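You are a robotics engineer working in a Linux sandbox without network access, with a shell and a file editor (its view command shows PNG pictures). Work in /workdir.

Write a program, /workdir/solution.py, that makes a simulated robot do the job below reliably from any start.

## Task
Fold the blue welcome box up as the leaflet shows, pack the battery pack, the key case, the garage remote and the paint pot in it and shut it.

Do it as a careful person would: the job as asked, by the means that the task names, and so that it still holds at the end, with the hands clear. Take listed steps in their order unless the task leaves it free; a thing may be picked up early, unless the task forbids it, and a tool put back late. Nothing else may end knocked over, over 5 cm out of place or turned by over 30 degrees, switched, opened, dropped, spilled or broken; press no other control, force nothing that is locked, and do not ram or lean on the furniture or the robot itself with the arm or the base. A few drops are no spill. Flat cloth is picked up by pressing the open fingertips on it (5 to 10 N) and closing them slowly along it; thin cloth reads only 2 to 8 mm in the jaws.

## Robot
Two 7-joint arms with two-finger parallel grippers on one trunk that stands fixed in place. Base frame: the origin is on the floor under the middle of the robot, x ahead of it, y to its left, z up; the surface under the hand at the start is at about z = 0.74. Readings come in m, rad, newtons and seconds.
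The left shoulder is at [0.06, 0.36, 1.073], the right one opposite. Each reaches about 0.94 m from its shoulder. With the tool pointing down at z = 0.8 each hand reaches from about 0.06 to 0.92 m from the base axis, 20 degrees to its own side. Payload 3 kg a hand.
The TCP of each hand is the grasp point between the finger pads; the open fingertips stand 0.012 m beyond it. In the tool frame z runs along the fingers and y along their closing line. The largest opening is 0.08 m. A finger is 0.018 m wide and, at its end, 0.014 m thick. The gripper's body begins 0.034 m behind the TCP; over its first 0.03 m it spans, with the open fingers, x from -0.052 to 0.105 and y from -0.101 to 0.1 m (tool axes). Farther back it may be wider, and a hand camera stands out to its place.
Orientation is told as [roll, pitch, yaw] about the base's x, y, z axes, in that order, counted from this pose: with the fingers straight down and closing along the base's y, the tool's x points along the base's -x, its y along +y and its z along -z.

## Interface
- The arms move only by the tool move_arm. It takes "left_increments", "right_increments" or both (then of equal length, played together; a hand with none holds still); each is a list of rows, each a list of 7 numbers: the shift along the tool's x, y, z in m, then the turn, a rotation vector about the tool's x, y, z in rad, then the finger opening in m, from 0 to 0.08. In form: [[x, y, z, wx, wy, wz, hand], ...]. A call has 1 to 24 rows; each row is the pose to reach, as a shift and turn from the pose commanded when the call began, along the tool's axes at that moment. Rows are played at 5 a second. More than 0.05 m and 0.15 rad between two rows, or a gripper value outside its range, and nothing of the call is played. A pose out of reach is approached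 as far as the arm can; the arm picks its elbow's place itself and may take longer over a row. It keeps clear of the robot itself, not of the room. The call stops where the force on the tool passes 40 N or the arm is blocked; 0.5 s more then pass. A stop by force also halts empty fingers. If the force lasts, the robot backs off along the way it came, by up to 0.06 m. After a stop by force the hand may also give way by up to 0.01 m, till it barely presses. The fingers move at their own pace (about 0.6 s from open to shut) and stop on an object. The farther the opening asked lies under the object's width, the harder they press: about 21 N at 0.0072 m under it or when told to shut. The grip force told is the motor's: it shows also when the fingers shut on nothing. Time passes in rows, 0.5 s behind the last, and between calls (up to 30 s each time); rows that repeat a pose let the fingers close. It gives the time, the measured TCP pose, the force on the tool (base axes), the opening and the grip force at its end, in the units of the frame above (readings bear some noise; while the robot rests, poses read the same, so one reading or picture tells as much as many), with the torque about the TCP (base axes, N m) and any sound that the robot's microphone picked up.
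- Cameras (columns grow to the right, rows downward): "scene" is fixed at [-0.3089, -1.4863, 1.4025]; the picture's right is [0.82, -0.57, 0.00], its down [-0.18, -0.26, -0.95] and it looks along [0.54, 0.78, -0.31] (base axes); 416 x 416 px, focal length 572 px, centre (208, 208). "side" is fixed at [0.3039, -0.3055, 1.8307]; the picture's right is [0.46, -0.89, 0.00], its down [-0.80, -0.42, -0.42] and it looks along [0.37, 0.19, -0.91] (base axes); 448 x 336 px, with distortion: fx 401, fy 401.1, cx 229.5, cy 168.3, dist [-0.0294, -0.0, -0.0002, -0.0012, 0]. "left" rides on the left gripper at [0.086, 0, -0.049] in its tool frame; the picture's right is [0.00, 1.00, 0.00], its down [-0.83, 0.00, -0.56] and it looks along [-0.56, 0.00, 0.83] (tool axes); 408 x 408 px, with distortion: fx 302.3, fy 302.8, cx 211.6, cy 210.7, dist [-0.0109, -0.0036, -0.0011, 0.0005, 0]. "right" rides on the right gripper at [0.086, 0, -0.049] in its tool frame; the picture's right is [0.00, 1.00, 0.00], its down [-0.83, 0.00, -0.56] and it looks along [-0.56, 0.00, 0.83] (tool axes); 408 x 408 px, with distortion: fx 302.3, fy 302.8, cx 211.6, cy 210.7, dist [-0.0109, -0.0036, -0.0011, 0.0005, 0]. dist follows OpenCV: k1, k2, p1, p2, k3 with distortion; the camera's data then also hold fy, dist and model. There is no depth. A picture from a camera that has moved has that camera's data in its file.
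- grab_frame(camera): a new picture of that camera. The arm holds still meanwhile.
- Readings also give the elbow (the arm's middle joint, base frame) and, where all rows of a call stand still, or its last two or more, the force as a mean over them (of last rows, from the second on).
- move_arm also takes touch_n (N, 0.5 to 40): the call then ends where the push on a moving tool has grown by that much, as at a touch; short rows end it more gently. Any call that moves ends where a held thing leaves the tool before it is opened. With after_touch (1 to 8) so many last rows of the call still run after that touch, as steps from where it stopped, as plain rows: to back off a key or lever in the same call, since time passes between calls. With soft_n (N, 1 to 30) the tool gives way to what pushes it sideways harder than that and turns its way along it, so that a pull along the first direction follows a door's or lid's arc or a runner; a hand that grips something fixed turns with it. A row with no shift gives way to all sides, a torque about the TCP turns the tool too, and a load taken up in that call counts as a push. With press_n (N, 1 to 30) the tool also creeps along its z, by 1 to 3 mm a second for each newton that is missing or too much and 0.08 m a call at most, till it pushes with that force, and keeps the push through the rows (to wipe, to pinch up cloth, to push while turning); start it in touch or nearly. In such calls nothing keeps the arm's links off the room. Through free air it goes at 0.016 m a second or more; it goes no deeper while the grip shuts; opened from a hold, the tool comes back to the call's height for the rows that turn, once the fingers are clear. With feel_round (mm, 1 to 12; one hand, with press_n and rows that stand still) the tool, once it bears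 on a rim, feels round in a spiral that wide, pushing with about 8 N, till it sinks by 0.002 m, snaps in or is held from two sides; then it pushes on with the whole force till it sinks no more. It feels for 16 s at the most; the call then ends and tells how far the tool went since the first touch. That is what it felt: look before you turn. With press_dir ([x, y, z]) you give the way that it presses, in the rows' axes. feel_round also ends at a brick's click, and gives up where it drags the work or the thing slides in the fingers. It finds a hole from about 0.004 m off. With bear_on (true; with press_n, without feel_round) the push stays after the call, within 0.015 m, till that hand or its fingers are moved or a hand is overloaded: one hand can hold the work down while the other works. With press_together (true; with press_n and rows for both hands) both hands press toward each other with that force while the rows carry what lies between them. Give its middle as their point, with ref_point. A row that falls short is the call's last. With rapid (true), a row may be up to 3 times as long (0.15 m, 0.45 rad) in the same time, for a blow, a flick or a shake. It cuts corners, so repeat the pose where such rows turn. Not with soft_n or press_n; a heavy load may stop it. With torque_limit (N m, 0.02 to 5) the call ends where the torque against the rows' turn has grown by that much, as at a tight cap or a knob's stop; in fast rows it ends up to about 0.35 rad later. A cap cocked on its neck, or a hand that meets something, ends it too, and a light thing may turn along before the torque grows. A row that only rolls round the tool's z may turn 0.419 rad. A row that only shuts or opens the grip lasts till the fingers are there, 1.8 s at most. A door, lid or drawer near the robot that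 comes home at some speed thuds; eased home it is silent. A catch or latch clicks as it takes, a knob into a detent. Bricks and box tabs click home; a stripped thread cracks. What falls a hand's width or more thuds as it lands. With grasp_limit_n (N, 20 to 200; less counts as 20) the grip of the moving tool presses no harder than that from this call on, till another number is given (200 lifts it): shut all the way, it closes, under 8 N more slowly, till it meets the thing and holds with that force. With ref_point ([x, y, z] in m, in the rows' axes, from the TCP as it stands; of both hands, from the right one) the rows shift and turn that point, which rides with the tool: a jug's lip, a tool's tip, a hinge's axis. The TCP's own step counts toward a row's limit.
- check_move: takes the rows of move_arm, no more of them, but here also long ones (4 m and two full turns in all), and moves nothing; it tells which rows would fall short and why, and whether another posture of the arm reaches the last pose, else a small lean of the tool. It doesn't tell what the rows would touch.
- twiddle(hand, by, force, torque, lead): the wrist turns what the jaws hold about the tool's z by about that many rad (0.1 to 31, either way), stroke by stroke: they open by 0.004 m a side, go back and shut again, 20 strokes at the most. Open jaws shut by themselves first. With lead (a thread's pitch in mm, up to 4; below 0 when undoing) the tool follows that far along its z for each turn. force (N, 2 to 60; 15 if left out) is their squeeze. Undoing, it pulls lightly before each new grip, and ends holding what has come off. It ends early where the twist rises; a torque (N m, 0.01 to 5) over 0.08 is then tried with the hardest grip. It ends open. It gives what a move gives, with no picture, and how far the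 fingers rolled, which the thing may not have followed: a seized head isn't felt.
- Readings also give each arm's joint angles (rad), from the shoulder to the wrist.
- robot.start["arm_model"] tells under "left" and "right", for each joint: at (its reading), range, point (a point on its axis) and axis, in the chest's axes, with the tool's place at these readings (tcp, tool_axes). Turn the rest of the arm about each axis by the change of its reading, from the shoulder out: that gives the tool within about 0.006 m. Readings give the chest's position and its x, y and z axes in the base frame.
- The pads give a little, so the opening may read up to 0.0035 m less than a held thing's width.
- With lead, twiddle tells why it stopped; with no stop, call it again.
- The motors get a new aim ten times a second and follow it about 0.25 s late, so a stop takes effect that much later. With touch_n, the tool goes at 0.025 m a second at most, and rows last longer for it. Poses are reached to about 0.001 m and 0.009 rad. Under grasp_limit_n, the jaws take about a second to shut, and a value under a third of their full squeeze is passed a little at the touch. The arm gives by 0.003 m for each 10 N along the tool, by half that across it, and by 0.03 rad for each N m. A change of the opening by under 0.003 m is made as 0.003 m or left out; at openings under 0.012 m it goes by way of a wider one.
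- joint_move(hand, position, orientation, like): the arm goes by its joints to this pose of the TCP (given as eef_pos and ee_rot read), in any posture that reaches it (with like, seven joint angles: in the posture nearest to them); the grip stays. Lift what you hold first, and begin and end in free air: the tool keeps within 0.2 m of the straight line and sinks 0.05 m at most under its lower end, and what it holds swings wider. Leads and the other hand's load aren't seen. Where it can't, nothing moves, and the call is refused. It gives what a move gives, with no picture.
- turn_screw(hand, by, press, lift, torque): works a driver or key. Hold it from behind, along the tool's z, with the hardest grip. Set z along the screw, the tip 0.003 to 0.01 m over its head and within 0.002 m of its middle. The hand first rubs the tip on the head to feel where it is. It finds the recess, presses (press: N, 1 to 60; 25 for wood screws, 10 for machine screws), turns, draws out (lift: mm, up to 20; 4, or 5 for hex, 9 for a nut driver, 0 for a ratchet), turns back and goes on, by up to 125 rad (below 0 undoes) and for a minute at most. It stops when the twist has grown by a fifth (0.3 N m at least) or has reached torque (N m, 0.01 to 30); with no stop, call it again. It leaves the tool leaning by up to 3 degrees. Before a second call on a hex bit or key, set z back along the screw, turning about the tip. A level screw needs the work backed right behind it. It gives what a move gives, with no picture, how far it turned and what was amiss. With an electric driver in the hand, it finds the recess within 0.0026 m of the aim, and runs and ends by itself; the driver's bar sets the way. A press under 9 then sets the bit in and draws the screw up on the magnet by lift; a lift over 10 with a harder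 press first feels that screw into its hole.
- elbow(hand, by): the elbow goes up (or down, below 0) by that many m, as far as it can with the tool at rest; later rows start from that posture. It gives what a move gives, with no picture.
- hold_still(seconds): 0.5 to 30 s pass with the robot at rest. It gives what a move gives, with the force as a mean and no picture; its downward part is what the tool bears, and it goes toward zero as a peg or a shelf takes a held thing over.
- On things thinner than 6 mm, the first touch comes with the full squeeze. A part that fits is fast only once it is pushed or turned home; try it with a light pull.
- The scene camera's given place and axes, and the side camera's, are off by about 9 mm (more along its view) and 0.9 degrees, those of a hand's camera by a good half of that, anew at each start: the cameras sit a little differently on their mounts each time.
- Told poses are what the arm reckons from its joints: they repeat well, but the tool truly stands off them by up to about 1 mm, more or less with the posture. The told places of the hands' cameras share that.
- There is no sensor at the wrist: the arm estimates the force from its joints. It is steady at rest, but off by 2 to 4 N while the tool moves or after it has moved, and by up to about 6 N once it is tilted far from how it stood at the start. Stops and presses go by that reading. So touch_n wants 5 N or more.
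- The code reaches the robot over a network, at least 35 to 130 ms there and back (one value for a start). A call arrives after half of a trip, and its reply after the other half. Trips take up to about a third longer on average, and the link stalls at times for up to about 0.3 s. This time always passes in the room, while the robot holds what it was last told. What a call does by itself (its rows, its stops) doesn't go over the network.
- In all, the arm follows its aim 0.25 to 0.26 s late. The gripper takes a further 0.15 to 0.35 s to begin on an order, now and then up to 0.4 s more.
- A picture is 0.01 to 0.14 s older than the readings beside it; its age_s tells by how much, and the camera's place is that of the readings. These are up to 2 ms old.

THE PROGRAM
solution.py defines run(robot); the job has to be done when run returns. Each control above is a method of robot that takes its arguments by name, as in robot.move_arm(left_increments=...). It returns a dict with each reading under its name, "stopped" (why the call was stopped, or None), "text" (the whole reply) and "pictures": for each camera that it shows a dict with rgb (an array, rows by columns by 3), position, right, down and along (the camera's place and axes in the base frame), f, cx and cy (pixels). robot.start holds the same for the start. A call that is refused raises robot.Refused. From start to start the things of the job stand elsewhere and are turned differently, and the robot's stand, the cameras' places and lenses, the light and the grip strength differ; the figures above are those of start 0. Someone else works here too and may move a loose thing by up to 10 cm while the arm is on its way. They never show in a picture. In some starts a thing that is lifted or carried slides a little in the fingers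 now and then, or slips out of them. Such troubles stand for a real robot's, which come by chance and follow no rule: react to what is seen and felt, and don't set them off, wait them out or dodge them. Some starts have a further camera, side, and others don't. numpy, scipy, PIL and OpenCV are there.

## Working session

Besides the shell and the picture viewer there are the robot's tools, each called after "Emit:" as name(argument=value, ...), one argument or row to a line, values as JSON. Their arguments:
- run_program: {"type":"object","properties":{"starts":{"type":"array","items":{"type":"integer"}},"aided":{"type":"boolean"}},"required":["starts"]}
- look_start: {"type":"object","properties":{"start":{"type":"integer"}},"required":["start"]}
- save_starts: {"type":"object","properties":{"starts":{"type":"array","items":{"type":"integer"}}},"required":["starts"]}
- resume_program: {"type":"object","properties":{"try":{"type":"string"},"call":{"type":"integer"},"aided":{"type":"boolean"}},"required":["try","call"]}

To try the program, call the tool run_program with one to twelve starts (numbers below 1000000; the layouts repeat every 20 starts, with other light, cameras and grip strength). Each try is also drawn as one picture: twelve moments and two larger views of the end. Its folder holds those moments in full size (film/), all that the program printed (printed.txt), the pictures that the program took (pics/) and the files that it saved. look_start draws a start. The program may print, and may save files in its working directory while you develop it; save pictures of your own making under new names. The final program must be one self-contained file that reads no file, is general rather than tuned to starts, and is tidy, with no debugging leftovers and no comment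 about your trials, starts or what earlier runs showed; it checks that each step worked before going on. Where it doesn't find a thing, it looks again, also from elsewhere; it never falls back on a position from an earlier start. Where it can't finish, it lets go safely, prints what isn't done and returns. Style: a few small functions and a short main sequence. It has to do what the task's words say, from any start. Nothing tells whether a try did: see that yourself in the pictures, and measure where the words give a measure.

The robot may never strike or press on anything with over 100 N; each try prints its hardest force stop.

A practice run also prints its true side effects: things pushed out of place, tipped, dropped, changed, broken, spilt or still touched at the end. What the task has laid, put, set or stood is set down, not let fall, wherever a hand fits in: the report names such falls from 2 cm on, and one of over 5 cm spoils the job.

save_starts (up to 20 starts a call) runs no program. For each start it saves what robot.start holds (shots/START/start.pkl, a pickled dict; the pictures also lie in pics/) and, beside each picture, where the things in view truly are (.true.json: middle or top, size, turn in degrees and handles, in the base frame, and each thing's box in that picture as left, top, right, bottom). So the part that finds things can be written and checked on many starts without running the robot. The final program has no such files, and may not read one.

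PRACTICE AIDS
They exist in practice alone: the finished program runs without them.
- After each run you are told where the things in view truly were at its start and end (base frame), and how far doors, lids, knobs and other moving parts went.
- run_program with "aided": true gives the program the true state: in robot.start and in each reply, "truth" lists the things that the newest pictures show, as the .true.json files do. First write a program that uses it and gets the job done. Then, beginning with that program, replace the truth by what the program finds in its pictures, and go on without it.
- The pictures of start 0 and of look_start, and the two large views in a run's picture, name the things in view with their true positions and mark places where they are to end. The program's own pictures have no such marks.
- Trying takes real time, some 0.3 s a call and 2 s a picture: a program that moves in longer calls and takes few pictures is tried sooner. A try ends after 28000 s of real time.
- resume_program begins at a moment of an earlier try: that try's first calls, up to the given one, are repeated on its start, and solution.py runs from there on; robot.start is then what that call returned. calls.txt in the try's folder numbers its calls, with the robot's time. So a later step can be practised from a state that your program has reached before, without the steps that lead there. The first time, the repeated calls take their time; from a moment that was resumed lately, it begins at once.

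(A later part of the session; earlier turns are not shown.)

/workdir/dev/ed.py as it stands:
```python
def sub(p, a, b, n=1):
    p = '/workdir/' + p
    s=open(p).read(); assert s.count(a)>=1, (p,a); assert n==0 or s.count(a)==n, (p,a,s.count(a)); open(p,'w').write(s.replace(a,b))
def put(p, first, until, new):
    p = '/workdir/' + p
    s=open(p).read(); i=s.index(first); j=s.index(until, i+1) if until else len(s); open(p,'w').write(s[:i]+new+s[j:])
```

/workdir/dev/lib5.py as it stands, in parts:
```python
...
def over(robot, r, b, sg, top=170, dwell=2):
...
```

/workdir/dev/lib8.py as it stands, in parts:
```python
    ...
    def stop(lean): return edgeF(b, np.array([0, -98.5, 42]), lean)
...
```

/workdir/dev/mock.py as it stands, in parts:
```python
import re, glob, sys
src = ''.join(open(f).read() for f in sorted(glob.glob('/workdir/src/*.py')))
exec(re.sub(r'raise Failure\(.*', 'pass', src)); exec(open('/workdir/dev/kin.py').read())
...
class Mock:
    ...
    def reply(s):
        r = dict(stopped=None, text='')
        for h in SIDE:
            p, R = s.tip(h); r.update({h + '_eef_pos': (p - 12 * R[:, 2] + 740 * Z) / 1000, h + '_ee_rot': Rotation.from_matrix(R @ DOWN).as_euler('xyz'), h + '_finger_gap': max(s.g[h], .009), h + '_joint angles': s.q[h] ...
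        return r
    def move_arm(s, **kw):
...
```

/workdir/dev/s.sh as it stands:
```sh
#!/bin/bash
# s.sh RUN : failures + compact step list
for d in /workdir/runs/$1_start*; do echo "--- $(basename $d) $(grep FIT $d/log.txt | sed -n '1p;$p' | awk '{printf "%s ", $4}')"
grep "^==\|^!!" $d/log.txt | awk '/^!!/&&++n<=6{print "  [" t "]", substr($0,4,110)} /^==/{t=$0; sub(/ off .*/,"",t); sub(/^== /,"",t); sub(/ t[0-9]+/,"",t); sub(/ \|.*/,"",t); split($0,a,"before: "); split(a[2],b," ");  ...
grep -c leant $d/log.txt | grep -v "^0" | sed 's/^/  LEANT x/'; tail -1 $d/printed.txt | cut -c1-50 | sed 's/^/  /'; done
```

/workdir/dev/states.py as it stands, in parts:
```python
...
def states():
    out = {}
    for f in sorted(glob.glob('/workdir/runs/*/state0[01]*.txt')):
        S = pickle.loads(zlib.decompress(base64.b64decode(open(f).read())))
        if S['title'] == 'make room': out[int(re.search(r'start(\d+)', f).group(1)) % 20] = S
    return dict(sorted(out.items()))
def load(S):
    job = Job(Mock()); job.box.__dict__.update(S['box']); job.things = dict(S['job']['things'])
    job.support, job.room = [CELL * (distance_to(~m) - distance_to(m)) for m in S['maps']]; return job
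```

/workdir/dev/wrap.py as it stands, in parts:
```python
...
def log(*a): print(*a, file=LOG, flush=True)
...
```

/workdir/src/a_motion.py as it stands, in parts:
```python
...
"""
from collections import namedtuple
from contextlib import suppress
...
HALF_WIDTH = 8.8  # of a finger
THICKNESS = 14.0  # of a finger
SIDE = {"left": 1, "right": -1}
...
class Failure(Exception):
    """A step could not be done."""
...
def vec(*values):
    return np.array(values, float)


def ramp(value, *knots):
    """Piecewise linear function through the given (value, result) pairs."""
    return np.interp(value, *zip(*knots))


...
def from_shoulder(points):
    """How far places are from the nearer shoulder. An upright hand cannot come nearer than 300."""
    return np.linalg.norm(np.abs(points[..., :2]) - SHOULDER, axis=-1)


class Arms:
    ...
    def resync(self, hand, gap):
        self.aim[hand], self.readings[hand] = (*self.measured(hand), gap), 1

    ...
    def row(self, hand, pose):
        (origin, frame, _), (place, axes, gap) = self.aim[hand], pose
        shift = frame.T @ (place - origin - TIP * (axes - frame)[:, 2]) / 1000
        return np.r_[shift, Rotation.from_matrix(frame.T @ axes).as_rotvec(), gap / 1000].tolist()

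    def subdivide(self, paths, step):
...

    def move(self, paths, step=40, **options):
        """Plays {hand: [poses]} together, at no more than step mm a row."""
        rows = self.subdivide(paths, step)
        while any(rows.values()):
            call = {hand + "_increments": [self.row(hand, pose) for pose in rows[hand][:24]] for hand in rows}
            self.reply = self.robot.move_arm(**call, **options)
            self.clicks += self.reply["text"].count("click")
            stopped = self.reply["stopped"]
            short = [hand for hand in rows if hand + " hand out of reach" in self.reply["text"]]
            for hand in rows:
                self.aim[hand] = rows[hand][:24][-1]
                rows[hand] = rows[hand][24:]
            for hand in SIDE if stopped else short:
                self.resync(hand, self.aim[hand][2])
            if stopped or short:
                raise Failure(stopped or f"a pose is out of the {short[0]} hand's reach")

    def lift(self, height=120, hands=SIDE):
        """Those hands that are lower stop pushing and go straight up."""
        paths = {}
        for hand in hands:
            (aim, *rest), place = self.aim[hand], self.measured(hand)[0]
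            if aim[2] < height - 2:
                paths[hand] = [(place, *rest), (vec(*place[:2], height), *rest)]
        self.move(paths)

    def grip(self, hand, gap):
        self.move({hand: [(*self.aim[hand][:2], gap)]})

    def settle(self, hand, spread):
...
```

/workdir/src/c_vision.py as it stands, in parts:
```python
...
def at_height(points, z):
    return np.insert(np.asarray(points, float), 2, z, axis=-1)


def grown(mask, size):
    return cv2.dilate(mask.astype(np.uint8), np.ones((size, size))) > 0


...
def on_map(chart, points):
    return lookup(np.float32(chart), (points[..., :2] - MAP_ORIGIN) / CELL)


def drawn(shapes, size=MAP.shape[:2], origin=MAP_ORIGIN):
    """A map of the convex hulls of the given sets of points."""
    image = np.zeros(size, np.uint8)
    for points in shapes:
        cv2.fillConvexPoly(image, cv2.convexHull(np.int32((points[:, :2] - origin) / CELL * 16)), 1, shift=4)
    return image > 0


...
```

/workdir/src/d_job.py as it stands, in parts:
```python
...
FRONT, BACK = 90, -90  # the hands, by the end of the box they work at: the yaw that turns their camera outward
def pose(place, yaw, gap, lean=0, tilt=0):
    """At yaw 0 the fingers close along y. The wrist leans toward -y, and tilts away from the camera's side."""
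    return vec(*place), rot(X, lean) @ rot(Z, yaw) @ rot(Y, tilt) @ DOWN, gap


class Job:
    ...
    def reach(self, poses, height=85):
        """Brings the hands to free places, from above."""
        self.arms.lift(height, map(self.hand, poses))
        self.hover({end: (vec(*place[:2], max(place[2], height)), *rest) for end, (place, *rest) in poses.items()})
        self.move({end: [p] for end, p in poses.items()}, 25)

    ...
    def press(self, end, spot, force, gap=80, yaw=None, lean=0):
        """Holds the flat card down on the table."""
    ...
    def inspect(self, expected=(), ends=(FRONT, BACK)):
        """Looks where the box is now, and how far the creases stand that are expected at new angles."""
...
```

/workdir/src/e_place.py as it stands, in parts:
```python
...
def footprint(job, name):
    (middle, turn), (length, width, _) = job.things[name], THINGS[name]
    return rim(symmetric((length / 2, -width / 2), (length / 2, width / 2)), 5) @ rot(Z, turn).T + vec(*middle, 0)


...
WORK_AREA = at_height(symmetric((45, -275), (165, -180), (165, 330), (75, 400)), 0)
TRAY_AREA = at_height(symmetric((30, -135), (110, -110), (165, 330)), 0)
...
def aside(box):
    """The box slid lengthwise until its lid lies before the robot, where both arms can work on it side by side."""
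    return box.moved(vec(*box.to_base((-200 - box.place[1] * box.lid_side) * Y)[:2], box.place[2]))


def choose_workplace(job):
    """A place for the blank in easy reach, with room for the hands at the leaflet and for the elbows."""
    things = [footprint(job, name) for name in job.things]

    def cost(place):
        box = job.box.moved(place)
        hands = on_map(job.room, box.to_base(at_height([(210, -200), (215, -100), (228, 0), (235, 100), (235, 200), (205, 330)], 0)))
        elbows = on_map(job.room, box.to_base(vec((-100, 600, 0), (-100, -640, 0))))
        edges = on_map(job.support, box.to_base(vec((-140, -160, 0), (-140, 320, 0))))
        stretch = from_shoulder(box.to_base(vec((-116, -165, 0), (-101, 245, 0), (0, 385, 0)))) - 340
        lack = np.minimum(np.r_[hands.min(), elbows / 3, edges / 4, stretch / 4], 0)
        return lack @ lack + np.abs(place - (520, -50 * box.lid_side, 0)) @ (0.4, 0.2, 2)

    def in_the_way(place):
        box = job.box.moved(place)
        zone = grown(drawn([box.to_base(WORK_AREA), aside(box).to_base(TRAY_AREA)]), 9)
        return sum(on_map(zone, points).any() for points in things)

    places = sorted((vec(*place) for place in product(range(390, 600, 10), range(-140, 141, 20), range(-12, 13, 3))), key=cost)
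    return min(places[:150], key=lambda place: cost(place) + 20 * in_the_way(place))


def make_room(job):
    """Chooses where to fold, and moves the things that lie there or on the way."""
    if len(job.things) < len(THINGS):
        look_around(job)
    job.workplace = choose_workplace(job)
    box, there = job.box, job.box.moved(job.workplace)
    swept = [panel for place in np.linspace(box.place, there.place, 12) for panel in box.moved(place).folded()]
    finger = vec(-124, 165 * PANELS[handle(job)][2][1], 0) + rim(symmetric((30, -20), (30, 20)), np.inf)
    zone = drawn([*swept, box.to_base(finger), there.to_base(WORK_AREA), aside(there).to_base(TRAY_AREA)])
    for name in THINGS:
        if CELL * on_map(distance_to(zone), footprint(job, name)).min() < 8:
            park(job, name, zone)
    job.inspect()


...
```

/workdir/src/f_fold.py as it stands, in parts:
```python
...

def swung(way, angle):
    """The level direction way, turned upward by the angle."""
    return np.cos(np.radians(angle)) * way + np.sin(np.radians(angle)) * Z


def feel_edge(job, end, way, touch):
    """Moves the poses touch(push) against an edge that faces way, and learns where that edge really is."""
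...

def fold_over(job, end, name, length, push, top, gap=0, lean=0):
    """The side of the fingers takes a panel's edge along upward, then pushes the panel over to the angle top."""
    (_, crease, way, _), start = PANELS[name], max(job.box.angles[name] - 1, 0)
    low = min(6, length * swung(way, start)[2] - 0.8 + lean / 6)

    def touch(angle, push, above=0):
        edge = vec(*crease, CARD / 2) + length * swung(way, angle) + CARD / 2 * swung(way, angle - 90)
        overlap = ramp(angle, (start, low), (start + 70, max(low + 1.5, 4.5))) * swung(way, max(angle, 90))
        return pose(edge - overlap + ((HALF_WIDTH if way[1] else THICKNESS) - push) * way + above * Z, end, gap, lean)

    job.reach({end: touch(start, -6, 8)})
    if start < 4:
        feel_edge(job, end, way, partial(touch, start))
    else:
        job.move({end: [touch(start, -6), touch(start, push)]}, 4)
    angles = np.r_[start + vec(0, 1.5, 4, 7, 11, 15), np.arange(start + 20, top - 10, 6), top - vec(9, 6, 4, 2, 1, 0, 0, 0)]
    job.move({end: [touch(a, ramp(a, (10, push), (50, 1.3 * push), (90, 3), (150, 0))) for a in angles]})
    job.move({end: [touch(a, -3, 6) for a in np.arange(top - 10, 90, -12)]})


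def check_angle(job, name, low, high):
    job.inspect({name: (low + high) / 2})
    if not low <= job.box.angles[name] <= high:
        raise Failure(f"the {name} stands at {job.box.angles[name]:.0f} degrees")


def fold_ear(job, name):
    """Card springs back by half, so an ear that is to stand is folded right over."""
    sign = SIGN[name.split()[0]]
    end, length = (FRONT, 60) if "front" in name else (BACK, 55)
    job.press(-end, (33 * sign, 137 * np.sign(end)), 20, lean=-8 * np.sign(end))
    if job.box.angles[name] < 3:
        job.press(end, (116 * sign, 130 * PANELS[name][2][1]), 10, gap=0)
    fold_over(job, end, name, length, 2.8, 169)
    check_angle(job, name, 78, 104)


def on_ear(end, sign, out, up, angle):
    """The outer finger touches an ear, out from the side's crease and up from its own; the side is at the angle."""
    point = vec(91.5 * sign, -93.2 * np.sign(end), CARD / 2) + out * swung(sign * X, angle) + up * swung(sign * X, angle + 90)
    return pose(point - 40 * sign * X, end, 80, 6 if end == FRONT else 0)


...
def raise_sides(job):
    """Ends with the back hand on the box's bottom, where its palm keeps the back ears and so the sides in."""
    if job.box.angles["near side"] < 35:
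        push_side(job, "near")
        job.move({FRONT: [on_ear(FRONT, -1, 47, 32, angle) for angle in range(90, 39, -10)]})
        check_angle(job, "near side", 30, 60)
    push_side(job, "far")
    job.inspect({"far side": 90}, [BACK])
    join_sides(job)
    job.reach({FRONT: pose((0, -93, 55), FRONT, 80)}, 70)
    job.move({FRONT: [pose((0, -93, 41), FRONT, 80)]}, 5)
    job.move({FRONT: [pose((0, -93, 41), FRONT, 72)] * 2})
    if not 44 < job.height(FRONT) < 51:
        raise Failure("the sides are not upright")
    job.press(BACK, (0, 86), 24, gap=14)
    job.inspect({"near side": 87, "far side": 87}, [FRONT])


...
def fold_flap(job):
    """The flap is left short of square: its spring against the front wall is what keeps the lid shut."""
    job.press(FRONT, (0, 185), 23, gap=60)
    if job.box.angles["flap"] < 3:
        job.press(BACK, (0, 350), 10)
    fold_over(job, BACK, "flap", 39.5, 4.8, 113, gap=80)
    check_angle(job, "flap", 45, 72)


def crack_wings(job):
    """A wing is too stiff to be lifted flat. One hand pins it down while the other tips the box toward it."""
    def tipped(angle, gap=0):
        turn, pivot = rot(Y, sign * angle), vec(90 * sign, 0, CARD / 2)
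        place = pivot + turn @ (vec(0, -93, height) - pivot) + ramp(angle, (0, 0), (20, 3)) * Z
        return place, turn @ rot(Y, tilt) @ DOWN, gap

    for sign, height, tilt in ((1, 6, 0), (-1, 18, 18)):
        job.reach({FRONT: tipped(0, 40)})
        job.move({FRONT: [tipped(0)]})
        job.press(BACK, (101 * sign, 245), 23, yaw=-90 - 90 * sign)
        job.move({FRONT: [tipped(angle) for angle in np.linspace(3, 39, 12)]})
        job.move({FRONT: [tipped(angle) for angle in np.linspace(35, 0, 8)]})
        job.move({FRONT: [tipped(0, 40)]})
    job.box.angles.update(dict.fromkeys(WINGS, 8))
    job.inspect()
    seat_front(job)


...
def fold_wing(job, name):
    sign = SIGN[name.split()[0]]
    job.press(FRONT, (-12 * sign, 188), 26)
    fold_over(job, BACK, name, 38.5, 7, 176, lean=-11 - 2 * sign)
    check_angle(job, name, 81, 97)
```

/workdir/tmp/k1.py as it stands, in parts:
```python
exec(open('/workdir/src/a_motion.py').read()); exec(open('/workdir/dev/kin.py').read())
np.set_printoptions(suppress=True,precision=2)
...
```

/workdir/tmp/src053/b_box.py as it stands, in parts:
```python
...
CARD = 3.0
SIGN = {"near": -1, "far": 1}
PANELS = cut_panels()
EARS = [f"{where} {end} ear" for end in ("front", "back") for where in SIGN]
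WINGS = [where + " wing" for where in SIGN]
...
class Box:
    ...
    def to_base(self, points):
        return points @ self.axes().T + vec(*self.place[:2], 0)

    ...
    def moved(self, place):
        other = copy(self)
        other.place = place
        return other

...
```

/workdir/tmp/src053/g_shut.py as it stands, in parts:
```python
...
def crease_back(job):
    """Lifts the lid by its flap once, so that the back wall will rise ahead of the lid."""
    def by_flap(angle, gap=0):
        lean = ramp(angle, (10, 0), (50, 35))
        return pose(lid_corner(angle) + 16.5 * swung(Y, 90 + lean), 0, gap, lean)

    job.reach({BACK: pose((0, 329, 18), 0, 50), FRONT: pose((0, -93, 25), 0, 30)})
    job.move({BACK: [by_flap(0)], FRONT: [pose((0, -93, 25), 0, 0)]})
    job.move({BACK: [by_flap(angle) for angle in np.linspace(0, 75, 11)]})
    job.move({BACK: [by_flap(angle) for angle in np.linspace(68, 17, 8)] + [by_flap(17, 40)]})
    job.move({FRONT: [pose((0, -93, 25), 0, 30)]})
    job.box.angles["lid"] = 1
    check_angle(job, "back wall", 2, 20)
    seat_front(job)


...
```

Emit:
run_program(
  starts=[30,23,22,27],
  aided=true,
)

```text
start 30: the program ran to its end; ended at 632 s after 402 calls; force stops 1, the hardest at 40 N; side effects: none; picture: runs/055_start30/film.png
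truly, at the start (base frame, m): blue welcome box middle [0.449, 0.132, 0.741], turned 176.0 degrees; battery pack middle [0.546, 0.408, 0.748], turned -93.0 degrees; blue welcome box inside top [0.449, 0.13, 0.743], turned 176.0 degrees; key case middle [0.395, -0.321, 0.749], turned 96.0 degrees; garage remote middle [0.576, -0.31, 0.748], turned 22.0 degrees; paint pot middle [0.604, 0.49, 0.75], turned 6.0 degrees; blue welcome box left lid wing middle [0.539, -0.114, 0.741], turned to 0.0 degrees (shut 90.0, open 0.0); blue welcome box lid middle [0.433, -0.104, 0.741], turned to 0.0 degrees (shut 90.0, open 0.0); blue welcome box lid flap middle [0.426, -0.215, 0.741], turned to 0.0 degrees (shut 90.0, open 0.0); blue welcome box left back ear middle [0.556, 0.004, 0.741], turned to 0.0 degrees (shut 90.0, open 0.0); blue welcome box inner wall middle [0.461, 0.306, 0.741], turned to 0.0 degrees (shut 90.0, open 0.0); blue welcome box back wall middle [0.441, 0.011, 0.741], turned to -0.0 degrees (shut 90.0, open 0.0); blue welcome box wall top middle [0.459, 0.279, 0.741], turned to -0.0 degrees (shut 90.0, open 0.0); blue welcome box front wall middle [0.457, 0.252, 0.741], turned to -0.0 degrees (shut 90.0, open 0.0); blue welcome box right lid wing middle [0.327, -0.1, 0.741], turned to 0.0 degrees (shut 90.0, open 0.0); blue welcome box left front ear middle [0.573, 0.246, 0.741], turned to -0.0 degrees (shut 90.0, open 0.0)
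truly, at the end (base frame, m): blue welcome box middle [0.398, 0.197, 0.742], turned -168.0 degrees; battery pack middle [0.546, 0.408, 0.748], turned -93.0 degrees; blue welcome box inside top [0.398, 0.195, 0.743], turned -168.0 degrees; key case middle [0.429, -0.463, 0.749], turned 90.0 degrees; garage remote middle [0.666, -0.389, 0.748], turned 0.0 degrees; paint pot middle [0.604, 0.49, 0.75], turned 6.0 degrees; blue welcome box left lid wing middle [0.528, -0.021, 0.76], turned to 100.5 degrees (shut 90.0, open 0.0); blue welcome box lid flap middle [0.466, -0.135, 0.758], turned to 57.8 degrees (shut 90.0, open 0.0); blue welcome box lid middle [0.445, -0.035, 0.741], turned to 0.1 degrees (shut 90.0, open 0.0); blue welcome box right lid wing middle [0.361, -0.055, 0.76], turned to 90.9 degrees (shut 90.0, open 0.0); blue welcome box back wall middle [0.422, 0.078, 0.742], turned to -0.1 degrees (shut 90.0, open 0.0); blue welcome box right back ear middle [0.353, 0.092, 0.766], turned to 89.0 degrees (shut 90.0, open 0.0); blue welcome box left back ear middle [0.48, 0.118, 0.766], turned to 89.0 degrees (shut 90.0, open 0.0); blue welcome box right side middle [0.308, 0.178, 0.766], turned to 88.8 degrees (shut 90.0, open 0.0); blue welcome box left side middle [0.488, 0.215, 0.766], turned to 88.8 degrees (shut 90.0, open 0.0); blue welcome box wall top middle [0.379, 0.288, 0.79], turned to 85.2 degrees (shut 90.0, open 0.0)
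truly, parts that move: blue welcome box left lid wing turns from 90 (shut) to 0 (open) degrees: 0 at the start, 0 to 172 on the way, 100.5 at the end; blue welcome box lid turns from 90 (shut) to 0 (open) degrees: 0 at the start, -0.3 to 2.4 on the way, 0.1 at the end; blue welcome box lid flap turns from 90 (shut) to 0 (open) degrees: 0 at the start, 0 to 110.9 on the way, 57.8 at the end; blue welcome box left back ear turns from 90 (shut) to 0 (open) degrees: 0 at the start, 0 to 169.1 on the way, 89 at the end; blue welcome box inner wall turns from 90 (shut) to 0 (open) degrees: 0 at the start, 0 to 110.1 on the way, 93.9 at the end; blue welcome box back wall turns from 90 (shut) to 0 (open) degrees: -0 at the start, -0.3 to 1 on the way, -0.1 at the end; blue welcome box wall top turns from 90 (shut) to 0 (open) degrees: -0 at the start, -0 to 96.6 on the way, 85.2 at the end; blue welcome box front wall turns from 90 (shut) to 0 (open) degrees: -0 at the start, -0.2 to 90.5 on the way, 89.4 at the end
Could not fold the far wing: stopped in row 3 (right hand): the force on the tool passed its limit at 40 N (the readings are from after the stop); the commanded pose is now the measured one.
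Could not fold the far wing: a pose is out of the left hand's reach.
Could not fold the far wing: the far wing stands at 97 degrees.
Could not fold the far wing: a pose is out of the left hand's reach.
Not done: fold the far wing, slide the box back, pack the battery pack, pack the key case, pack the garage remote, pack the paint pot, crease the back wall, shut the lid

start 23: the program ran to its end; ended at 724 s after 467 calls; force stops 1, the hardest at 40 N; side effects: none; picture: runs/055_start23/film.png
truly, at the start (base frame, m): blue welcome box middle [0.435, 0.02, 0.741], turned 0.0 degrees; battery pack middle [0.683, 0.533, 0.748], turned 87.0 degrees; blue welcome box inside top [0.435, 0.022, 0.743], turned 0.0 degrees; key case middle [0.373, -0.235, 0.749], turned 16.0 degrees; garage remote middle [0.552, -0.288, 0.748], turned -37.0 degrees; paint pot middle [0.472, 0.527, 0.75], turned 44.0 degrees; blue welcome box lid middle [0.436, 0.256, 0.741], turned to 0.0 degrees (shut 90.0, open 0.0); blue welcome box right lid wing middle [0.542, 0.259, 0.741], turned to 0.0 degrees (shut 90.0, open 0.0); blue welcome box back wall middle [0.436, 0.141, 0.741], turned to -0.0 degrees (shut 90.0, open 0.0); blue welcome box lid flap middle [0.436, 0.367, 0.741], turned to 0.0 degrees (shut 90.0, open 0.0); blue welcome box right back ear middle [0.551, 0.14, 0.741], turned to 0.0 degrees (shut 90.0, open 0.0); blue welcome box left lid wing middle [0.33, 0.26, 0.741], turned to 0.0 degrees (shut 90.0, open 0.0); blue welcome box left back ear middle [0.32, 0.141, 0.741], turned to 0.0 degrees (shut 90.0, open 0.0); blue welcome box front wall middle [0.435, -0.101, 0.741], turned to -0.0 degrees (shut 90.0, open 0.0); blue welcome box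 wall top middle [0.435, -0.128, 0.741], turned to -0.0 degrees (shut 90.0, open 0.0); blue welcome box right front ear middle [0.551, -0.103, 0.741], turned to -0.0 degrees (shut 90.0, open 0.0)
truly, at the end (base frame, m): blue welcome box middle [0.43, 0.059, 0.741], turned -6.0 degrees; battery pack middle [0.397, 0.107, 0.751], turned 83.0 degrees; blue welcome box inside top [0.43, 0.06, 0.743], turned -6.0 degrees; key case middle [0.468, 0.019, 0.752], turned 83.0 degrees; garage remote middle [0.475, 0.1, 0.751], turned -6.0 degrees; paint pot middle [0.386, 0.031, 0.753], turned 38.0 degrees; blue welcome box wall top middle [0.421, -0.034, 0.79], turned to 85.1 degrees (shut 90.0, open 0.0); blue welcome box front wall middle [0.421, -0.038, 0.766], turned to 89.4 degrees (shut 90.0, open 0.0); blue welcome box inner wall middle [0.422, -0.031, 0.766], turned to 94.0 degrees (shut 90.0, open 0.0); blue welcome box lid flap middle [0.422, -0.026, 0.767], turned to 86.2 degrees (shut 90.0, open 0.0); blue welcome box left front ear middle [0.359, -0.028, 0.766], turned to 89.6 degrees (shut 90.0, open 0.0); blue welcome box lid middle [0.431, 0.066, 0.788], turned to 93.5 degrees (shut 90.0, open 0.0); blue welcome box right lid wing middle [0.517, 0.054, 0.769], turned to 90.8 degrees (shut 90.0, open 0.0); blue welcome box left lid wing middle [0.344, 0.071, 0.769], turned to 90.2 degrees (shut 90.0, open 0.0); blue welcome box right side middle [0.522, 0.05, 0.766], turned to 89.3 degrees (shut 90.0, open 0.0); blue welcome box left side middle [0.339, 0.068, 0.766], turned to 89.3 degrees (shut 90.0, open 0.0)
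truly, parts that move: blue welcome box lid turns from 90 (shut) to 0 (open) degrees: 0 at the start, -2.5 to 93.5 on the way, 93.5 at the end; blue welcome box right lid wing turns from 90 (shut) to 0 (open) degrees: 0 at the start, 0 to 172 on the way, 90.8 at the end; blue welcome box back wall turns from 90 (shut) to 0 (open) degrees: -0 at the start, -0.2 to 90.5 on the way, 87.4 at the end; blue welcome box lid flap turns from 90 (shut) to 0 (open) degrees: 0 at the start, 0 to 110.4 on the way, 86.2 at the end; blue welcome box right back ear turns from 90 (shut) to 0 (open) degrees: 0 at the start, 0 to 169.3 on the way, 89.6 at the end; blue welcome box left lid wing turns from 90 (shut) to 0 (open) degrees: 0 at the start, 0 to 171.5 on the way, 90.2 at the end; blue welcome box left back ear turns from 90 (shut) to 0 (open) degrees: 0 at the start, 0 to 169.1 on the way, 89.6 at the end; blue welcome box front wall turns from 90 (shut) to 0 (open) degrees: -0 at the start, -0.1 to 90.7 on the way, 89.4 at the end
Could not fold the near wing: stopped in row 6 (left hand): the force on the tool passed its limit at 40 N (the readings are from after the stop); the commanded pose is now the measured one.
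The box is folded, packed and shut.

start 22: the program ran to its end; ended at 772 s after 514 calls; force stops 0; side effects: none; picture: runs/055_start22/film.png
truly, at the start (base frame, m): blue welcome box middle [0.536, -0.156, 0.741], turned 19.0 degrees; battery pack middle [0.406, 0.264, 0.748], turned -141.0 degrees; blue welcome box inside top [0.535, -0.155, 0.743], turned 19.0 degrees; key case middle [0.595, -0.515, 0.749], turned -62.0 degrees; garage remote middle [0.467, -0.418, 0.748], turned -132.0 degrees; paint pot middle [0.5, 0.294, 0.75], turned 164.0 degrees; blue welcome box right lid wing middle [0.557, 0.105, 0.741], turned to 0.0 degrees (shut 90.0, open 0.0); blue welcome box left front ear middle [0.467, -0.31, 0.741], turned to -0.0 degrees (shut 90.0, open 0.0); blue welcome box inner wall middle [0.594, -0.321, 0.741], turned to 0.0 degrees (shut 90.0, open 0.0); blue welcome box wall top middle [0.585, -0.296, 0.741], turned to -0.0 degrees (shut 90.0, open 0.0); blue welcome box right back ear middle [0.605, -0.005, 0.741], turned to 0.0 degrees (shut 90.0, open 0.0); blue welcome box front wall middle [0.576, -0.27, 0.741], turned to -0.0 degrees (shut 90.0, open 0.0); blue welcome box lid middle [0.458, 0.067, 0.741], turned to 0.0 degrees (shut 90.0, open 0.0); leaflet middle [0.819, -0.098, 0.873], turned -94.0 degrees; blue welcome box lid flap middle [0.422, 0.172, 0.741], turned to 0.0 degrees (shut 90.0, open 0.0); blue welcome box back wall middle [0.496, -0.042, 0.741], turned to -0.0 degrees (shut 90.0, open 0.0)
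truly, at the end (base frame, m): blue welcome box middle [0.499, -0.064, 0.741], turned 0.0 degrees; battery pack middle [0.46, -0.023, 0.751], turned -89.0 degrees; blue welcome box inside top [0.499, -0.062, 0.743], turned 0.0 degrees; garage remote middle [0.54, -0.022, 0.751], turned 179.0 degrees; paint pot middle [0.458, -0.101, 0.753], turned 163.0 degrees; blue welcome box wall top middle [0.499, -0.158, 0.79], turned to 86.5 degrees (shut 90.0, open 0.0); blue welcome box front wall middle [0.499, -0.161, 0.766], turned to 89.4 degrees (shut 90.0, open 0.0); blue welcome box inner wall middle [0.499, -0.154, 0.766], turned to 92.7 degrees (shut 90.0, open 0.0); blue welcome box lid flap middle [0.499, -0.149, 0.767], turned to 86.3 degrees (shut 90.0, open 0.0); blue welcome box left front ear middle [0.437, -0.158, 0.766], turned to 89.6 degrees (shut 90.0, open 0.0); blue welcome box right front ear middle [0.562, -0.157, 0.766], turned to 89.6 degrees (shut 90.0, open 0.0); blue welcome box lid middle [0.498, -0.057, 0.788], turned to 93.4 degrees (shut 90.0, open 0.0); blue welcome box left lid wing middle [0.412, -0.061, 0.769], turned to 90.7 degrees (shut 90.0, open 0.0); blue welcome box right lid wing middle [0.585, -0.059, 0.769], turned to 90.9 degrees (shut 90.0, open 0.0); blue welcome box left side middle [0.407, -0.065, 0.766], turned to 89.3 degrees (shut 90.0, open 0.0); blue welcome box right side middle [0.59, -0.063, 0.766], turned to 89.3 degrees (shut 90.0, open 0.0)
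truly, parts that move: blue welcome box right lid wing turns from 90 (shut) to 0 (open) degrees: 0 at the start, 0 to 172 on the way, 90.9 at the end; blue welcome box left front ear turns from 90 (shut) to 0 (open) degrees: -0 at the start, -0 to 168.9 on the way, 89.6 at the end; blue welcome box inner wall turns from 90 (shut) to 0 (open) degrees: 0 at the start, -1.5 to 108.9 on the way, 92.7 at the end; blue welcome box wall top turns from 90 (shut) to 0 (open) degrees: -0 at the start, -0 to 93.2 on the way, 86.5 at the end; blue welcome box right back ear turns from 90 (shut) to 0 (open) degrees: 0 at the start, 0 to 169.2 on the way, 89.5 at the end; blue welcome box front wall turns from 90 (shut) to 0 (open) degrees: -0 at the start, -0.1 to 90.7 on the way, 89.4 at the end; blue welcome box lid turns from 90 (shut) to 0 (open) degrees: 0 at the start, -2.4 to 93.4 on the way, 93.4 at the end; blue welcome box lid flap turns from 90 (shut) to 0 (open) degrees: 0 at the start, 0 to 110.5 on the way, 86.3 at the end
The box is folded, packed and shut.

start 27: the program ran to its end; ended at 525 s after 345 calls; force stops 0; side effects: none; picture: runs/055_start27/film.png
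truly, at the start (base frame, m): blue welcome box middle [0.459, -0.01, 0.741], turned 19.0 degrees; battery pack middle [0.46, 0.401, 0.748], turned -21.0 degrees; blue welcome box inside top [0.458, -0.009, 0.743], turned 19.0 degrees; key case middle [0.446, -0.398, 0.749], turned -136.0 degrees; garage remote middle [0.717, -0.285, 0.748], turned -100.0 degrees; paint pot middle [0.631, 0.151, 0.75], turned 167.0 degrees; leaflet middle [0.792, 0.065, 0.873], turned -96.0 degrees; blue welcome box inner wall middle [0.517, -0.175, 0.741], turned to 0.0 degrees (shut 90.0, open 0.0); blue welcome box wall top middle [0.508, -0.15, 0.741], turned to -0.0 degrees (shut 90.0, open 0.0); blue welcome box front wall middle [0.499, -0.124, 0.741], turned to -0.0 degrees (shut 90.0, open 0.0); blue welcome box left front ear middle [0.39, -0.164, 0.741], turned to -0.0 degrees (shut 90.0, open 0.0); blue welcome box right back ear middle [0.528, 0.141, 0.741], turned to 0.0 degrees (shut 90.0, open 0.0); blue welcome box right front ear middle [0.609, -0.088, 0.741], turned to -0.0 degrees (shut 90.0, open 0.0); blue welcome box right side middle [0.568, 0.028, 0.741], turned to 0.0 degrees (shut 90.0, open 0.0); blue welcome box right lid wing middle [0.48, 0.251, 0.741], turned to 0.0 degrees (shut 90.0, open 0.0); blue welcome box left side middle [0.35, -0.049, 0.741], turned to 0.0 degrees (shut 90.0, open 0.0)
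truly, at the end (base frame, m): blue welcome box middle [0.464, -0.01, 0.741], turned -3.0 degrees; battery pack middle [0.466, 0.46, 0.748], turned -91.0 degrees; blue welcome box inside top [0.464, -0.008, 0.743], turned -3.0 degrees; key case middle [0.446, -0.398, 0.749], turned -136.0 degrees; garage remote middle [0.717, -0.285, 0.748], turned -100.0 degrees; paint pot middle [0.667, 0.385, 0.75], turned 107.0 degrees; blue welcome box inner wall middle [0.458, -0.121, 0.795], turned to 52.0 degrees (shut 90.0, open 0.0); blue welcome box wall top middle [0.457, -0.141, 0.778], turned to 49.2 degrees (shut 90.0, open 0.0); blue welcome box front wall middle [0.458, -0.124, 0.758], turned to 43.3 degrees (shut 90.0, open 0.0); blue welcome box left front ear middle [0.377, -0.098, 0.778], turned to 90.6 degrees (shut 90.0, open 0.0); blue welcome box right front ear middle [0.541, -0.107, 0.778], turned to 90.3 degrees (shut 90.0, open 0.0); blue welcome box left back ear middle [0.385, 0.088, 0.777], turned to 89.9 degrees (shut 90.0, open 0.0); blue welcome box right back ear middle [0.552, 0.08, 0.777], turned to 89.0 degrees (shut 90.0, open 0.0); blue welcome box back wall middle [0.47, 0.111, 0.741], turned to -0.0 degrees (shut 90.0, open 0.0); blue welcome box left side middle [0.358, -0.004, 0.761], turned to 54.0 degrees (shut 90.0, open 0.0); blue welcome box right side middle [0.569, -0.015, 0.761], turned to 54.5 degrees (shut 90.0, open 0.0)
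truly, parts that move: blue welcome box inner wall turns from 90 (shut) to 0 (open) degrees: 0 at the start, -1.6 to 103 on the way, 52 at the end; blue welcome box wall top turns from 90 (shut) to 0 (open) degrees: -0 at the start, -0 to 96.8 on the way, 49.2 at the end; blue welcome box front wall turns from 90 (shut) to 0 (open) degrees: -0 at the start, -0.1 to 90.7 on the way, 43.3 at the end; blue welcome box left front ear turns from 90 (shut) to 0 (open) degrees: -0 at the start, -0 to 168.9 on the way, 90.6 at the end; blue welcome box right back ear turns from 90 (shut) to 0 (open) degrees: 0 at the start, 0 to 168.4 on the way, 89 at the end; blue welcome box right front ear turns from 90 (shut) to 0 (open) degrees: -0 at the start, -0 to 168.5 on the way, 90.3 at the end; blue welcome box right side turns from 90 (shut) to 0 (open) degrees: 0 at the start, -0.1 to 92 on the way, 54.5 at the end; blue welcome box right lid wing turns from 90 (shut) to 0 (open) degrees: 0 at the start, 0 to 0.2 on the way, 0.2 at the end
Could not fold the walls: stopped in row 2 (right hand): the held thing left the tool; the commanded pose is now the measured one.
Could not fold the walls: the sides are not upright.
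Could not fold the walls: the sides are not upright.
Could not fold the walls: the inner wall does not go down.
Not done: fold the walls, crease the wings, slide the box aside, fold the flap, fold the near wing, fold the far wing, slide the box back, pack the battery pack, pack the key case, pack the garage remote, pack the paint pot, crease the back wall, shut the lid
```

```bash
cd /workdir; cat > dev/l.sh <<'E'
#!/bin/bash
# l.sh RUN START FROM TO
grep -v "^!!" /workdir/runs/$1_start$2/log.txt | awk -v a=$3 -v b=$4 '{n=$1; if(n=="FIT"||n=="=="||n=="SEE")n=$2; sub(/#/,"",n); if(n+0>=a&&n+0<=b)print}' | sed 's/ hand out of reach, approached as far as the arm can://g; s/(the readings.*//; s/; the commanded.*//; s/the force on the tool passed its limit//; s/ [lr][fb]e=\(8[6-9]\|9[0-3]\)\(([0-9]*)\)\?//g' | cut -c1-170
E
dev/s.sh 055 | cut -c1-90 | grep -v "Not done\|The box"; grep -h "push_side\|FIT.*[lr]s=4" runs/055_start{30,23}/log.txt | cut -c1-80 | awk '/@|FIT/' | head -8
```

```text
--- 055_start22 535.3,-155.2,19.2 498.6,-63.5,0.4 
  [#426 pack the key case] #439 stopped in row 22 (right hand): the force on the tool chan
  END #514 gap 56#194 wall 531#495 j6 -0.06 -0.11
--- 055_start23 436.4,19.9,-0.0 431.2,58.9,-5.4 
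  [#298 fold the near wing] #305 stopped in row 6 (left hand): the force on the tool passe
  [#365 pack the battery pack] #378 stopped in row 23 (left hand): the force on the tool c
  [#396 pack the garage remote] #408 stopped in row 22 (right hand): the force on the tool
  END #467 gap 25#226 wall 640#446 j6 -0.18 -0.32
--- 055_start27 458.8,-10.0,19.5 463.6,-9.3,-2.8 
  [#149 fold the walls] #226 stopped in row 2 (right hand): the held thing left the tool; 
  [#149 fold the walls] #259 the sides are not upright 0.02,0.45,0.51,2.38,-0.55,0.41,-0.6
  [#149 fold the walls] #293 the sides are not upright 0.03,0.45,0.49,2.38,-0.54,0.41,-0.6
  [#149 fold the walls] #340 stopped in row 8 (right hand): the force on the tool changed 
  [#149 fold the walls] #342 stopped in row 5 (right hand): the force on the tool changed 
  [#149 fold the walls] #344 stopped in row 5 (right hand): the force on the tool changed 
  END #345 gap 54#157 wall 549#13 j6 -0.07 0.02
--- 055_start30 448.4,131.7,-3.9 397.3,196.3,11.6 
  [#320 fold the far wing] #326 stopped in row 3 (right hand): the force on the tool passe
  [#320 fold the far wing] #350 a pose is out of the left hand's reach 0.11,0.61,0.56,2.29
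  [#320 fold the far wing] #380 the far wing stands at 97 degrees -0.39,-0.53,0.48,2.99,0.
  [#320 fold the far wing] #401 a pose is out of the left hand's reach 0.08,0.61,0.59,2.29
  END #402 gap 41#303 wall 675#376 j6 0.01 -0.09
 FIT #167 True 441.0,-2.2,12.0 err -0.3,-0.0,-0.0 236/241 215/220 rs=47(47) rfe=
 FIT #180 True 440.9,-2.4,12.0 err -0.7,-0.4,0.1 207/210 rs=46(47) rfe=89(87) rb
 FIT #162 True 430.2,60.6,-5.7 err 1.0,0.2,0.1 231/241 183/213 ls=47(47) lfe=90(
 FIT #174 True 432.0,59.4,-5.5 err 0.9,-0.2,-0.2 184/195 ls=47(47) lfe=90(88) lb
```

```bash
cd /workdir && dev/l.sh 055 27 219 230; echo; dev/l.sh 055 23 298 306;  echo; dev/l.sh 055 30 320 327; dev/l.sh 055 30 340 351;  grep "^!! #350" runs/055_start30/log.txt | cut -c 45-; dev/l.sh 055 30 366 380; dev/l.sh 055 23 376 379
```

```text
  #219 roll_front R[0,-121,76 d-0.2,-0.3,1.0 F-0,-2,4 g32] fw=86 iw=6 wt=21
  #220 roll_front R[0,-90,56 d0.3,-1.0,1.1 F0,-4,3 g32] fw=91 iw=12 lfe=95 rfe=95 wt=71
  #221 roll_front R[0,-93,24 d0.3,2.0,3.0 F1,2,6 g33] fw=88 iw=51 rs=90 wt=97
  #222 pinch_front R[0,-93,28 d-0.5,2.1,-0.1 F0,5,-0 g17] iw=72 rs=89 wt=90 @461.9,-1.3,-3.0
  #223 pinch_front R[0,-93,24 d0.3,0.8,1.7 F-0,1,2 g30] iw=68 ls=89 wt=84
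  #224 pinch_front R[0,-93,28 d-0.1,0.4,-0.1 F-2,0,-1 g14] iw=93 wt=76
  #225 pinch_front R[0,-93,24 d0.8,0.2,1.6 F0,1,3 g30] iw=81 ls=88 rs=88 wt=73
  #226 pinch_front R[0,-94,25 d0.0,0.0,0.0 F-0,-0,1 g12] fw=90 iw=103 wt=71 stopped in row 2 (right hand): the held thing left the tool
  #227 let_go R[0,-94,25 d-0.2,0.8,0.2 F1,1,1 g46] fw=88 iw=77 wt=66 @461.9,-2.1,-3.0
  #228 lift L[-2,84,130 d1.5,0.1,-0.5 F1,-1,0 g14] R[0,-93,130 d0.2,1.0,-0.6 F-0,1,-1 g46] fw=50 iw=48 ls=54 rs=54 wt=42 @461.7,-10.3,-3.0

 FIT #298 True 402.3,-198.3,-6.0  143/146 173/178 fw=88(89) wt=86(82) iw=94(97) lf=58(58) ls=88 llw=9(8) rs=89(89) rlw=8(8)
== #298 t449 fold the near wing off 0.1,0.6,0.2 -0.0,1.2,0.9 | before: gap 58#292 wall 439#286 j6 0.17,0.37
  #301 bear R[10,187,-5 d1.9,1.7,8.6 F-1,1,22 g80]
  #302 bear R[9,186,-6 d2.1,2.0,9.5 F-2,0,25 g80]
  #305 fold_over L[-138,297,2 d0.0,0.0,0.0 F0,0,1 g0] @401.8,-198.9,-6.7 stopped in row 6 (left hand):  at 40 N 

 FIT #320 True 397.1,195.8,12.2  121/124 181/189 fw=88(89) wt=86(85) iw=94(94) lf=58(58) rs=89 rlw=90(91) ls=88(89) llw=8(7)
== #320 t489 fold the far wing off -0.4,1.7,-0.4 -0.2,-0.4,0.3 | before: gap 41#303 wall 411#316 j6 0.40,-0.09
  #323 bear L[-14,183,-6 d2.1,2.4,8.8 F1,-6,22 g80]
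  #324 bear L[-14,183,-7 d2.3,2.8,9.8 F1,-3,24 g80]
  #326 reach R[146,297,55 d0.0,0.0,0.0 F2,-3,-1 g0] stopped in row 3 (right hand):  at 40 N 
  #342 bear L[-14,183,-6 d1.4,2.5,8.7 F-2,-2,18 g80]
  #343 bear L[-14,183,-8 d1.9,3.3,10.9 F-1,-3,25 g80]
  #346 fold_over R[132,296,3 d4.5,1.1,2.2 F14,0,-0 g0] llw=11 @398.6,196.3,11.6
  #348 fold_over R[67,296,6 d-0.1,-0.4,2.7 F-0,-2,5 g0] llw=122 llw=172
  #349 fold_over R[103,296,42 d-0.1,0.1,-0.0 F2,-1,-1 g0] llw=92
  #350 lift L[-13,186,11 d0.0,0.0,0.0 F1,-2,-0 g80] R[103,296,85 d0.7,0.1,-29.1 F2,-1,-1 g0] left row 2 (row 2: the arm would meet the other arm; short by 0.018 m and 0.0
ch 0.11,0.61,0.56,2.29,-0.79,0.44,-0.03 0.12,0.54,0.36,2.15,0.09,0.42,-1.44
  #366 bear L[-14,184,-6 d1.5,1.7,9.0 F-1,-4,19 g80]
  #367 bear L[-14,183,-8 d2.0,2.3,10.9 F-0,-3,23 g80]
  #368 bear L[-15,183,-9 d2.2,2.6,11.8 F-0,-4,26 g80]
  #371 fold_over R[95,296,34 d-0.2,-0.4,0.3 F3,-1,-2 g0] llw=104
  #372 fold_over R[70,296,5 d0.2,-0.4,2.3 F1,-1,6 g0] llw=172
  #373 fold_over R[103,296,40 d-0.7,-0.2,-0.5 F2,-1,-1 g0] llw=98
 FIT #380 True 397.6,196.4,11.6  118/121 171/180 fw=89(89) wt=86(85) iw=94(94) lf=58(58) rs=88 rfe=85(90) rlw=90(91) ls=88(89) lfe=85(90) lbe=85 llw=97(98)
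  #376 carry L[205,493,75 d0.0,-0.4,0.2 F1,0,-1 g53]
  #378 lower L[-39,42,10 d0.0,0.0,0.0 F0,-1,0 g53] stopped in row 23 (left hand): the force on the tool changed by as much as was asked
  #379 grip L[-39,42,10 d0.0,0.0,0.0 F1,-1,0 g61] @425.1,60.8,-6.0
```

```bash
cd /workdir && cat > tmp/e.py <<'E'
exec(open('dev/ed.py').read())
put('src/a_motion.py', "    def move(self", "    def lift", '''    def move(self, paths, step=40, **options):
        """Plays {hand: [poses]} together, at no more than step mm a row."""
        rows = self.subdivide(paths, step)
        while any(rows.values()):
            call = {hand + "_increments": [self.row(hand, pose) for pose in rows[hand][:24]] for hand in rows}
            self.reply = self.robot.move_arm(**call, **options)
            self.clicks += self.reply["text"].count("click")
            stopped = self.reply["stopped"] or ""
            if "held thing left" in stopped:
                rows = self.subdivide(self.remainder(rows, stopped), step)
                continue
            short = [hand for hand in rows if hand + " hand out of reach" in self.reply["text"]]
            for hand in rows:
                self.aim[hand], rows[hand] = rows[hand][:24][-1], rows[hand][24:]
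            for hand in SIDE if stopped else short:
                self.resync(hand, self.aim[hand][2])
            if stopped or short:
                raise Failure(stopped.split(";")[0] or f"a pose is out of the {short[0]} hand's reach")

    def remainder(self, rows, stopped):
        """What is left to play for both hands after a stop. Card slides out of the fingers on purpose."""
        count = max(map(len, rows.values()))
        done = min(int((re.findall(r"row (\\d+)", stopped) or [count])[0]), count) - 1
        paths = {hand: rows.get(hand, count * [self.aim[hand]])[done:] for hand in SIDE}
        for hand in SIDE:
            self.resync(hand, self.aim[hand][2])
        return paths

''')
sub('src/a_motion.py', "from collections import", "import re\nfrom collections import")
put('src/f_fold.py', "def fold_over", "def on_ear", '''def fold_over(job, end, name, length, push, top, gap=0, lean=0):
    """The side of the fingers takes a panel's edge along upward, then pushes the panel over to the angle top."""
    (_, crease, way, _), start = PANELS[name], max(job.box.angles[name] - 1, 0)
    low = min(6, 0.8 * length * swung(way, start)[2] - 0.8 + lean / 6)

    def touch(angle, push, shift=0):
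        edge = vec(*crease, CARD / 2) + length * swung(way, angle) + CARD / 2 * swung(way, angle - 90)
        overlap = ramp(angle, (start, low), (start + 70, max(low + 1.5, 4.5))) * swung(way, max(angle, 90))
        sag = 0.2 * max(push, 0) * way[0] * Z
        return pose(edge - overlap - sag + ((HALF_WIDTH if way[1] else THICKNESS) - push) * way + shift, end, gap, lean)

    job.reach({end: touch(start, -6, 8 * Z)})
    if start < 4:
        feel_edge(job, end, way, partial(touch, start))
    else:
        job.move({end: [touch(start, -6), touch(start, 0), touch(start, push)]}, 4)
    angles = np.r_[start + vec(0, 1.5, 4, 7, 11, 15), start + 20:top - 10:6, top - vec(9, 6, 4, 2, 1, 0, 0, 0)]
    job.move({end: [touch(a, ramp(a, (10, push), (50, 1.3 * push), (90, 3), (150, 0))) for a in angles]})
    job.move({end: [touch(a, -3, 6 * Z) for a in range(top - 10, 90, -12)] + [touch(90, -3, 20 * Z - end / 3 * Y)]})


def stands(job, name):
    low, high = RESTS[name]
    return low <= job.box.angles[name] <= high


def check_angle(job, name):
    job.inspect({name: np.mean(RESTS[name])})
    if not stands(job, name):
        raise Failure(f"the {name} stands at {job.box.angles[name]:.0f} degrees")


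def fold_ear(job, name):
    """Card springs back by half, so an ear that is to stand is folded right over."""
    sign = SIGN[name.split()[0]]
    end, length = (FRONT, 60) if "front" in name else (BACK, 55)
    if not stands(job, name):
        job.press(-end, (33 * sign, 137 * np.sign(end)), 20, lean=-8 * np.sign(end))
        if job.box.angles[name] < 3:
            job.press(end, (116 * sign, -130 * np.sign(end)), 10, gap=0)
        fold_over(job, end, name, length, 2.8, 169)
        check_angle(job, name)


''')
sub('src/f_fold.py', "def swung", '''RESTS = {  # where creases are to come to rest when they are let go
    "near side": (35, 60), "back wall": (2, 20), "flap": (45, 72),
    **dict.fromkeys(EARS, (78, 104)), **dict.fromkeys(WINGS, (81, 105)),
}


def swung''')
sub('src/f_fold.py', "folding\n\n\nRESTS", "folding\n\nRESTS")
sub('src/f_fold.py', 'check_angle(job, "near side", 30, 60)', 'check_angle(job, "near side")')
sub('src/g_shut.py', 'check_angle(job, "back wall", 2, 20)', 'check_angle(job, "back wall")')
put('src/f_fold.py', '    job.press(FRONT, (0, 185)', 'def crack_wings', '''    if not stands(job, "flap"):
        job.press(FRONT, (0, 185), 23, gap=60)
        if job.box.angles["flap"] < 5:
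            job.press(BACK, (0, 350), 10)
        fold_over(job, BACK, "flap", 39.5, 4.8, 113, gap=80)
        check_angle(job, "flap")


''')
sub('src/f_fold.py', '''    job.press(FRONT, (-12 * sign, 188), 26)
    fold_over(job, BACK, name, 38.5, 7, 176, lean=-11 - 2 * sign)
    check_angle(job, name, 81, 97)''', '''    if not stands(job, name):
        job.press(FRONT, (-12 * sign, 188), 26)
        fold_over(job, BACK, name, 38.5, 7, 176, lean=-11 - 2 * sign)
        check_angle(job, name)''')
put('src/e_place.py', "def choose_workplace", "def make_room", '''def discomfort(job, box):
    """How much a place for the blank lacks in reach, in support, and in room for the hands and the elbows."""
    def at(*points, box=box):
        return box.to_base(at_height(points, 0))

    hands = np.vstack([at((210, -200), (215, -100), (215, 0), (215, 100), (210, 200), (150, 340)),
                       at((150, -100), (150, 100), (232, 265), (232, 335), box=aside(box))])
    elbows = on_map(job.room, at((-100, 600), (-100, -640)))
    edges = on_map(job.support, at((-140, -160), (-140, 320)))
    stretch = from_shoulder(np.vstack([at((-116, -165), (-101, 245), (0, 385)), at((0, -93), box=aside(box))])) - 340
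    lack = np.minimum(np.r_[on_map(job.room, hands).min(), elbows / 3, edges / 4, stretch / 4], 0)
    return lack @ lack + np.abs(box.place - (520, -50 * box.lid_side, 0)) @ (0.4, 0.2, 2)


def work_areas(box):
    return [box.to_base(WORK_AREA), aside(box).to_base(TRAY_AREA)]


def choose_workplace(job):
    def cost(box):
        zone = grown(drawn(work_areas(box)), 9)
        return discomfort(job, box) + 20 * sum(on_map(zone, footprint(job, name)).any() for name in job.things)

    places = product(range(390, 600, 10), range(-140, 141, 20), range(-12, 13, 3))
    boxes = sorted((job.box.moved(vec(*place)) for place in places), key=partial(discomfort, job))
    return min(boxes[:150], key=cost).place


''')
sub('src/e_place.py', "there.to_base(WORK_AREA), aside(there).to_base(TRAY_AREA)])", "*work_areas(there)])")
E
python tmp/e.py; cat > tmp/k3.py <<'E'
exec(open('/workdir/dev/mock.py').read()); exec(open('/workdir/dev/states.py').read())
from multiprocessing import Pool
def one(S):
    j=load(S); w=choose_workplace(j); b=j.box.moved(w)
    return j.box.place.round(),w,'%.0f'%discomfort(j,b),on_map(j.room,np.vstack([b.to_base(at_height([(210,-200),(215,0),(210,200)],0)),aside(b).to_base(at_height([(232,265),(232,335)],0))])).round(), on_map(j.support,aside(b).to_base(at_height([(-93,-96),(-93,330)],0))).round()
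S=states()
with Pool(4) as p:
    for n,r in zip(S,p.map(one,S.values())): print(n,*r)
E
OMP_NUM_THREADS=1 python tmp/k3.py; ls runs/055_start30/film | head -30 | tr '\n' ' '
```

```text
0 [583. -33. -34.] [530. -80.  -3.] 18 [104.  99. 105.  82.  84.] [39. 61.]
1 [469. -68.   3.] [480. -40.   0.] 18 [13. 12. 45. 11. 21.] [106. 102.]
2 [ 535. -155.   19.] [500. -60.   0.] 11 [ 6. 12. 38.  3. 19.] [125. 122.]
3 [436.  20.  -0.] [440.  60.  -9.] 105 [176.  53.   2.  35.  14.] [ 9. 72.]
6 [458. -93.  27.] [410.   0.  -6.] 330 [120.  46.  -3.  12.  -5.] [28. 72.]
7 [459. -10.  19.] [460.   0.  -3.] 50 [80. 13. 28. -2.  2.] [105. 123.]
8 [510. -52.   5.] [490. -60.  -3.] 21 [114.  86.  65.  51.  43.] [46. 70.]
9 [466.  66. -25.] [450.  60.  -9.] 102 [137.  10.  35.  -5.  -2.] [23. 84.]
10 [448. 132.  -4.] [440.   0.   3.] 117 [ 24.   0. 134.  -2.  68.] [47. 73.]
00_0s.png 01_30s.png 02_68s.png 03_92s.png 04_115s.png 05_145s.png 06_203s.png 07_252s.png 08_315s.png 09_394s.png 10_548s.png 11_632s.png 
```

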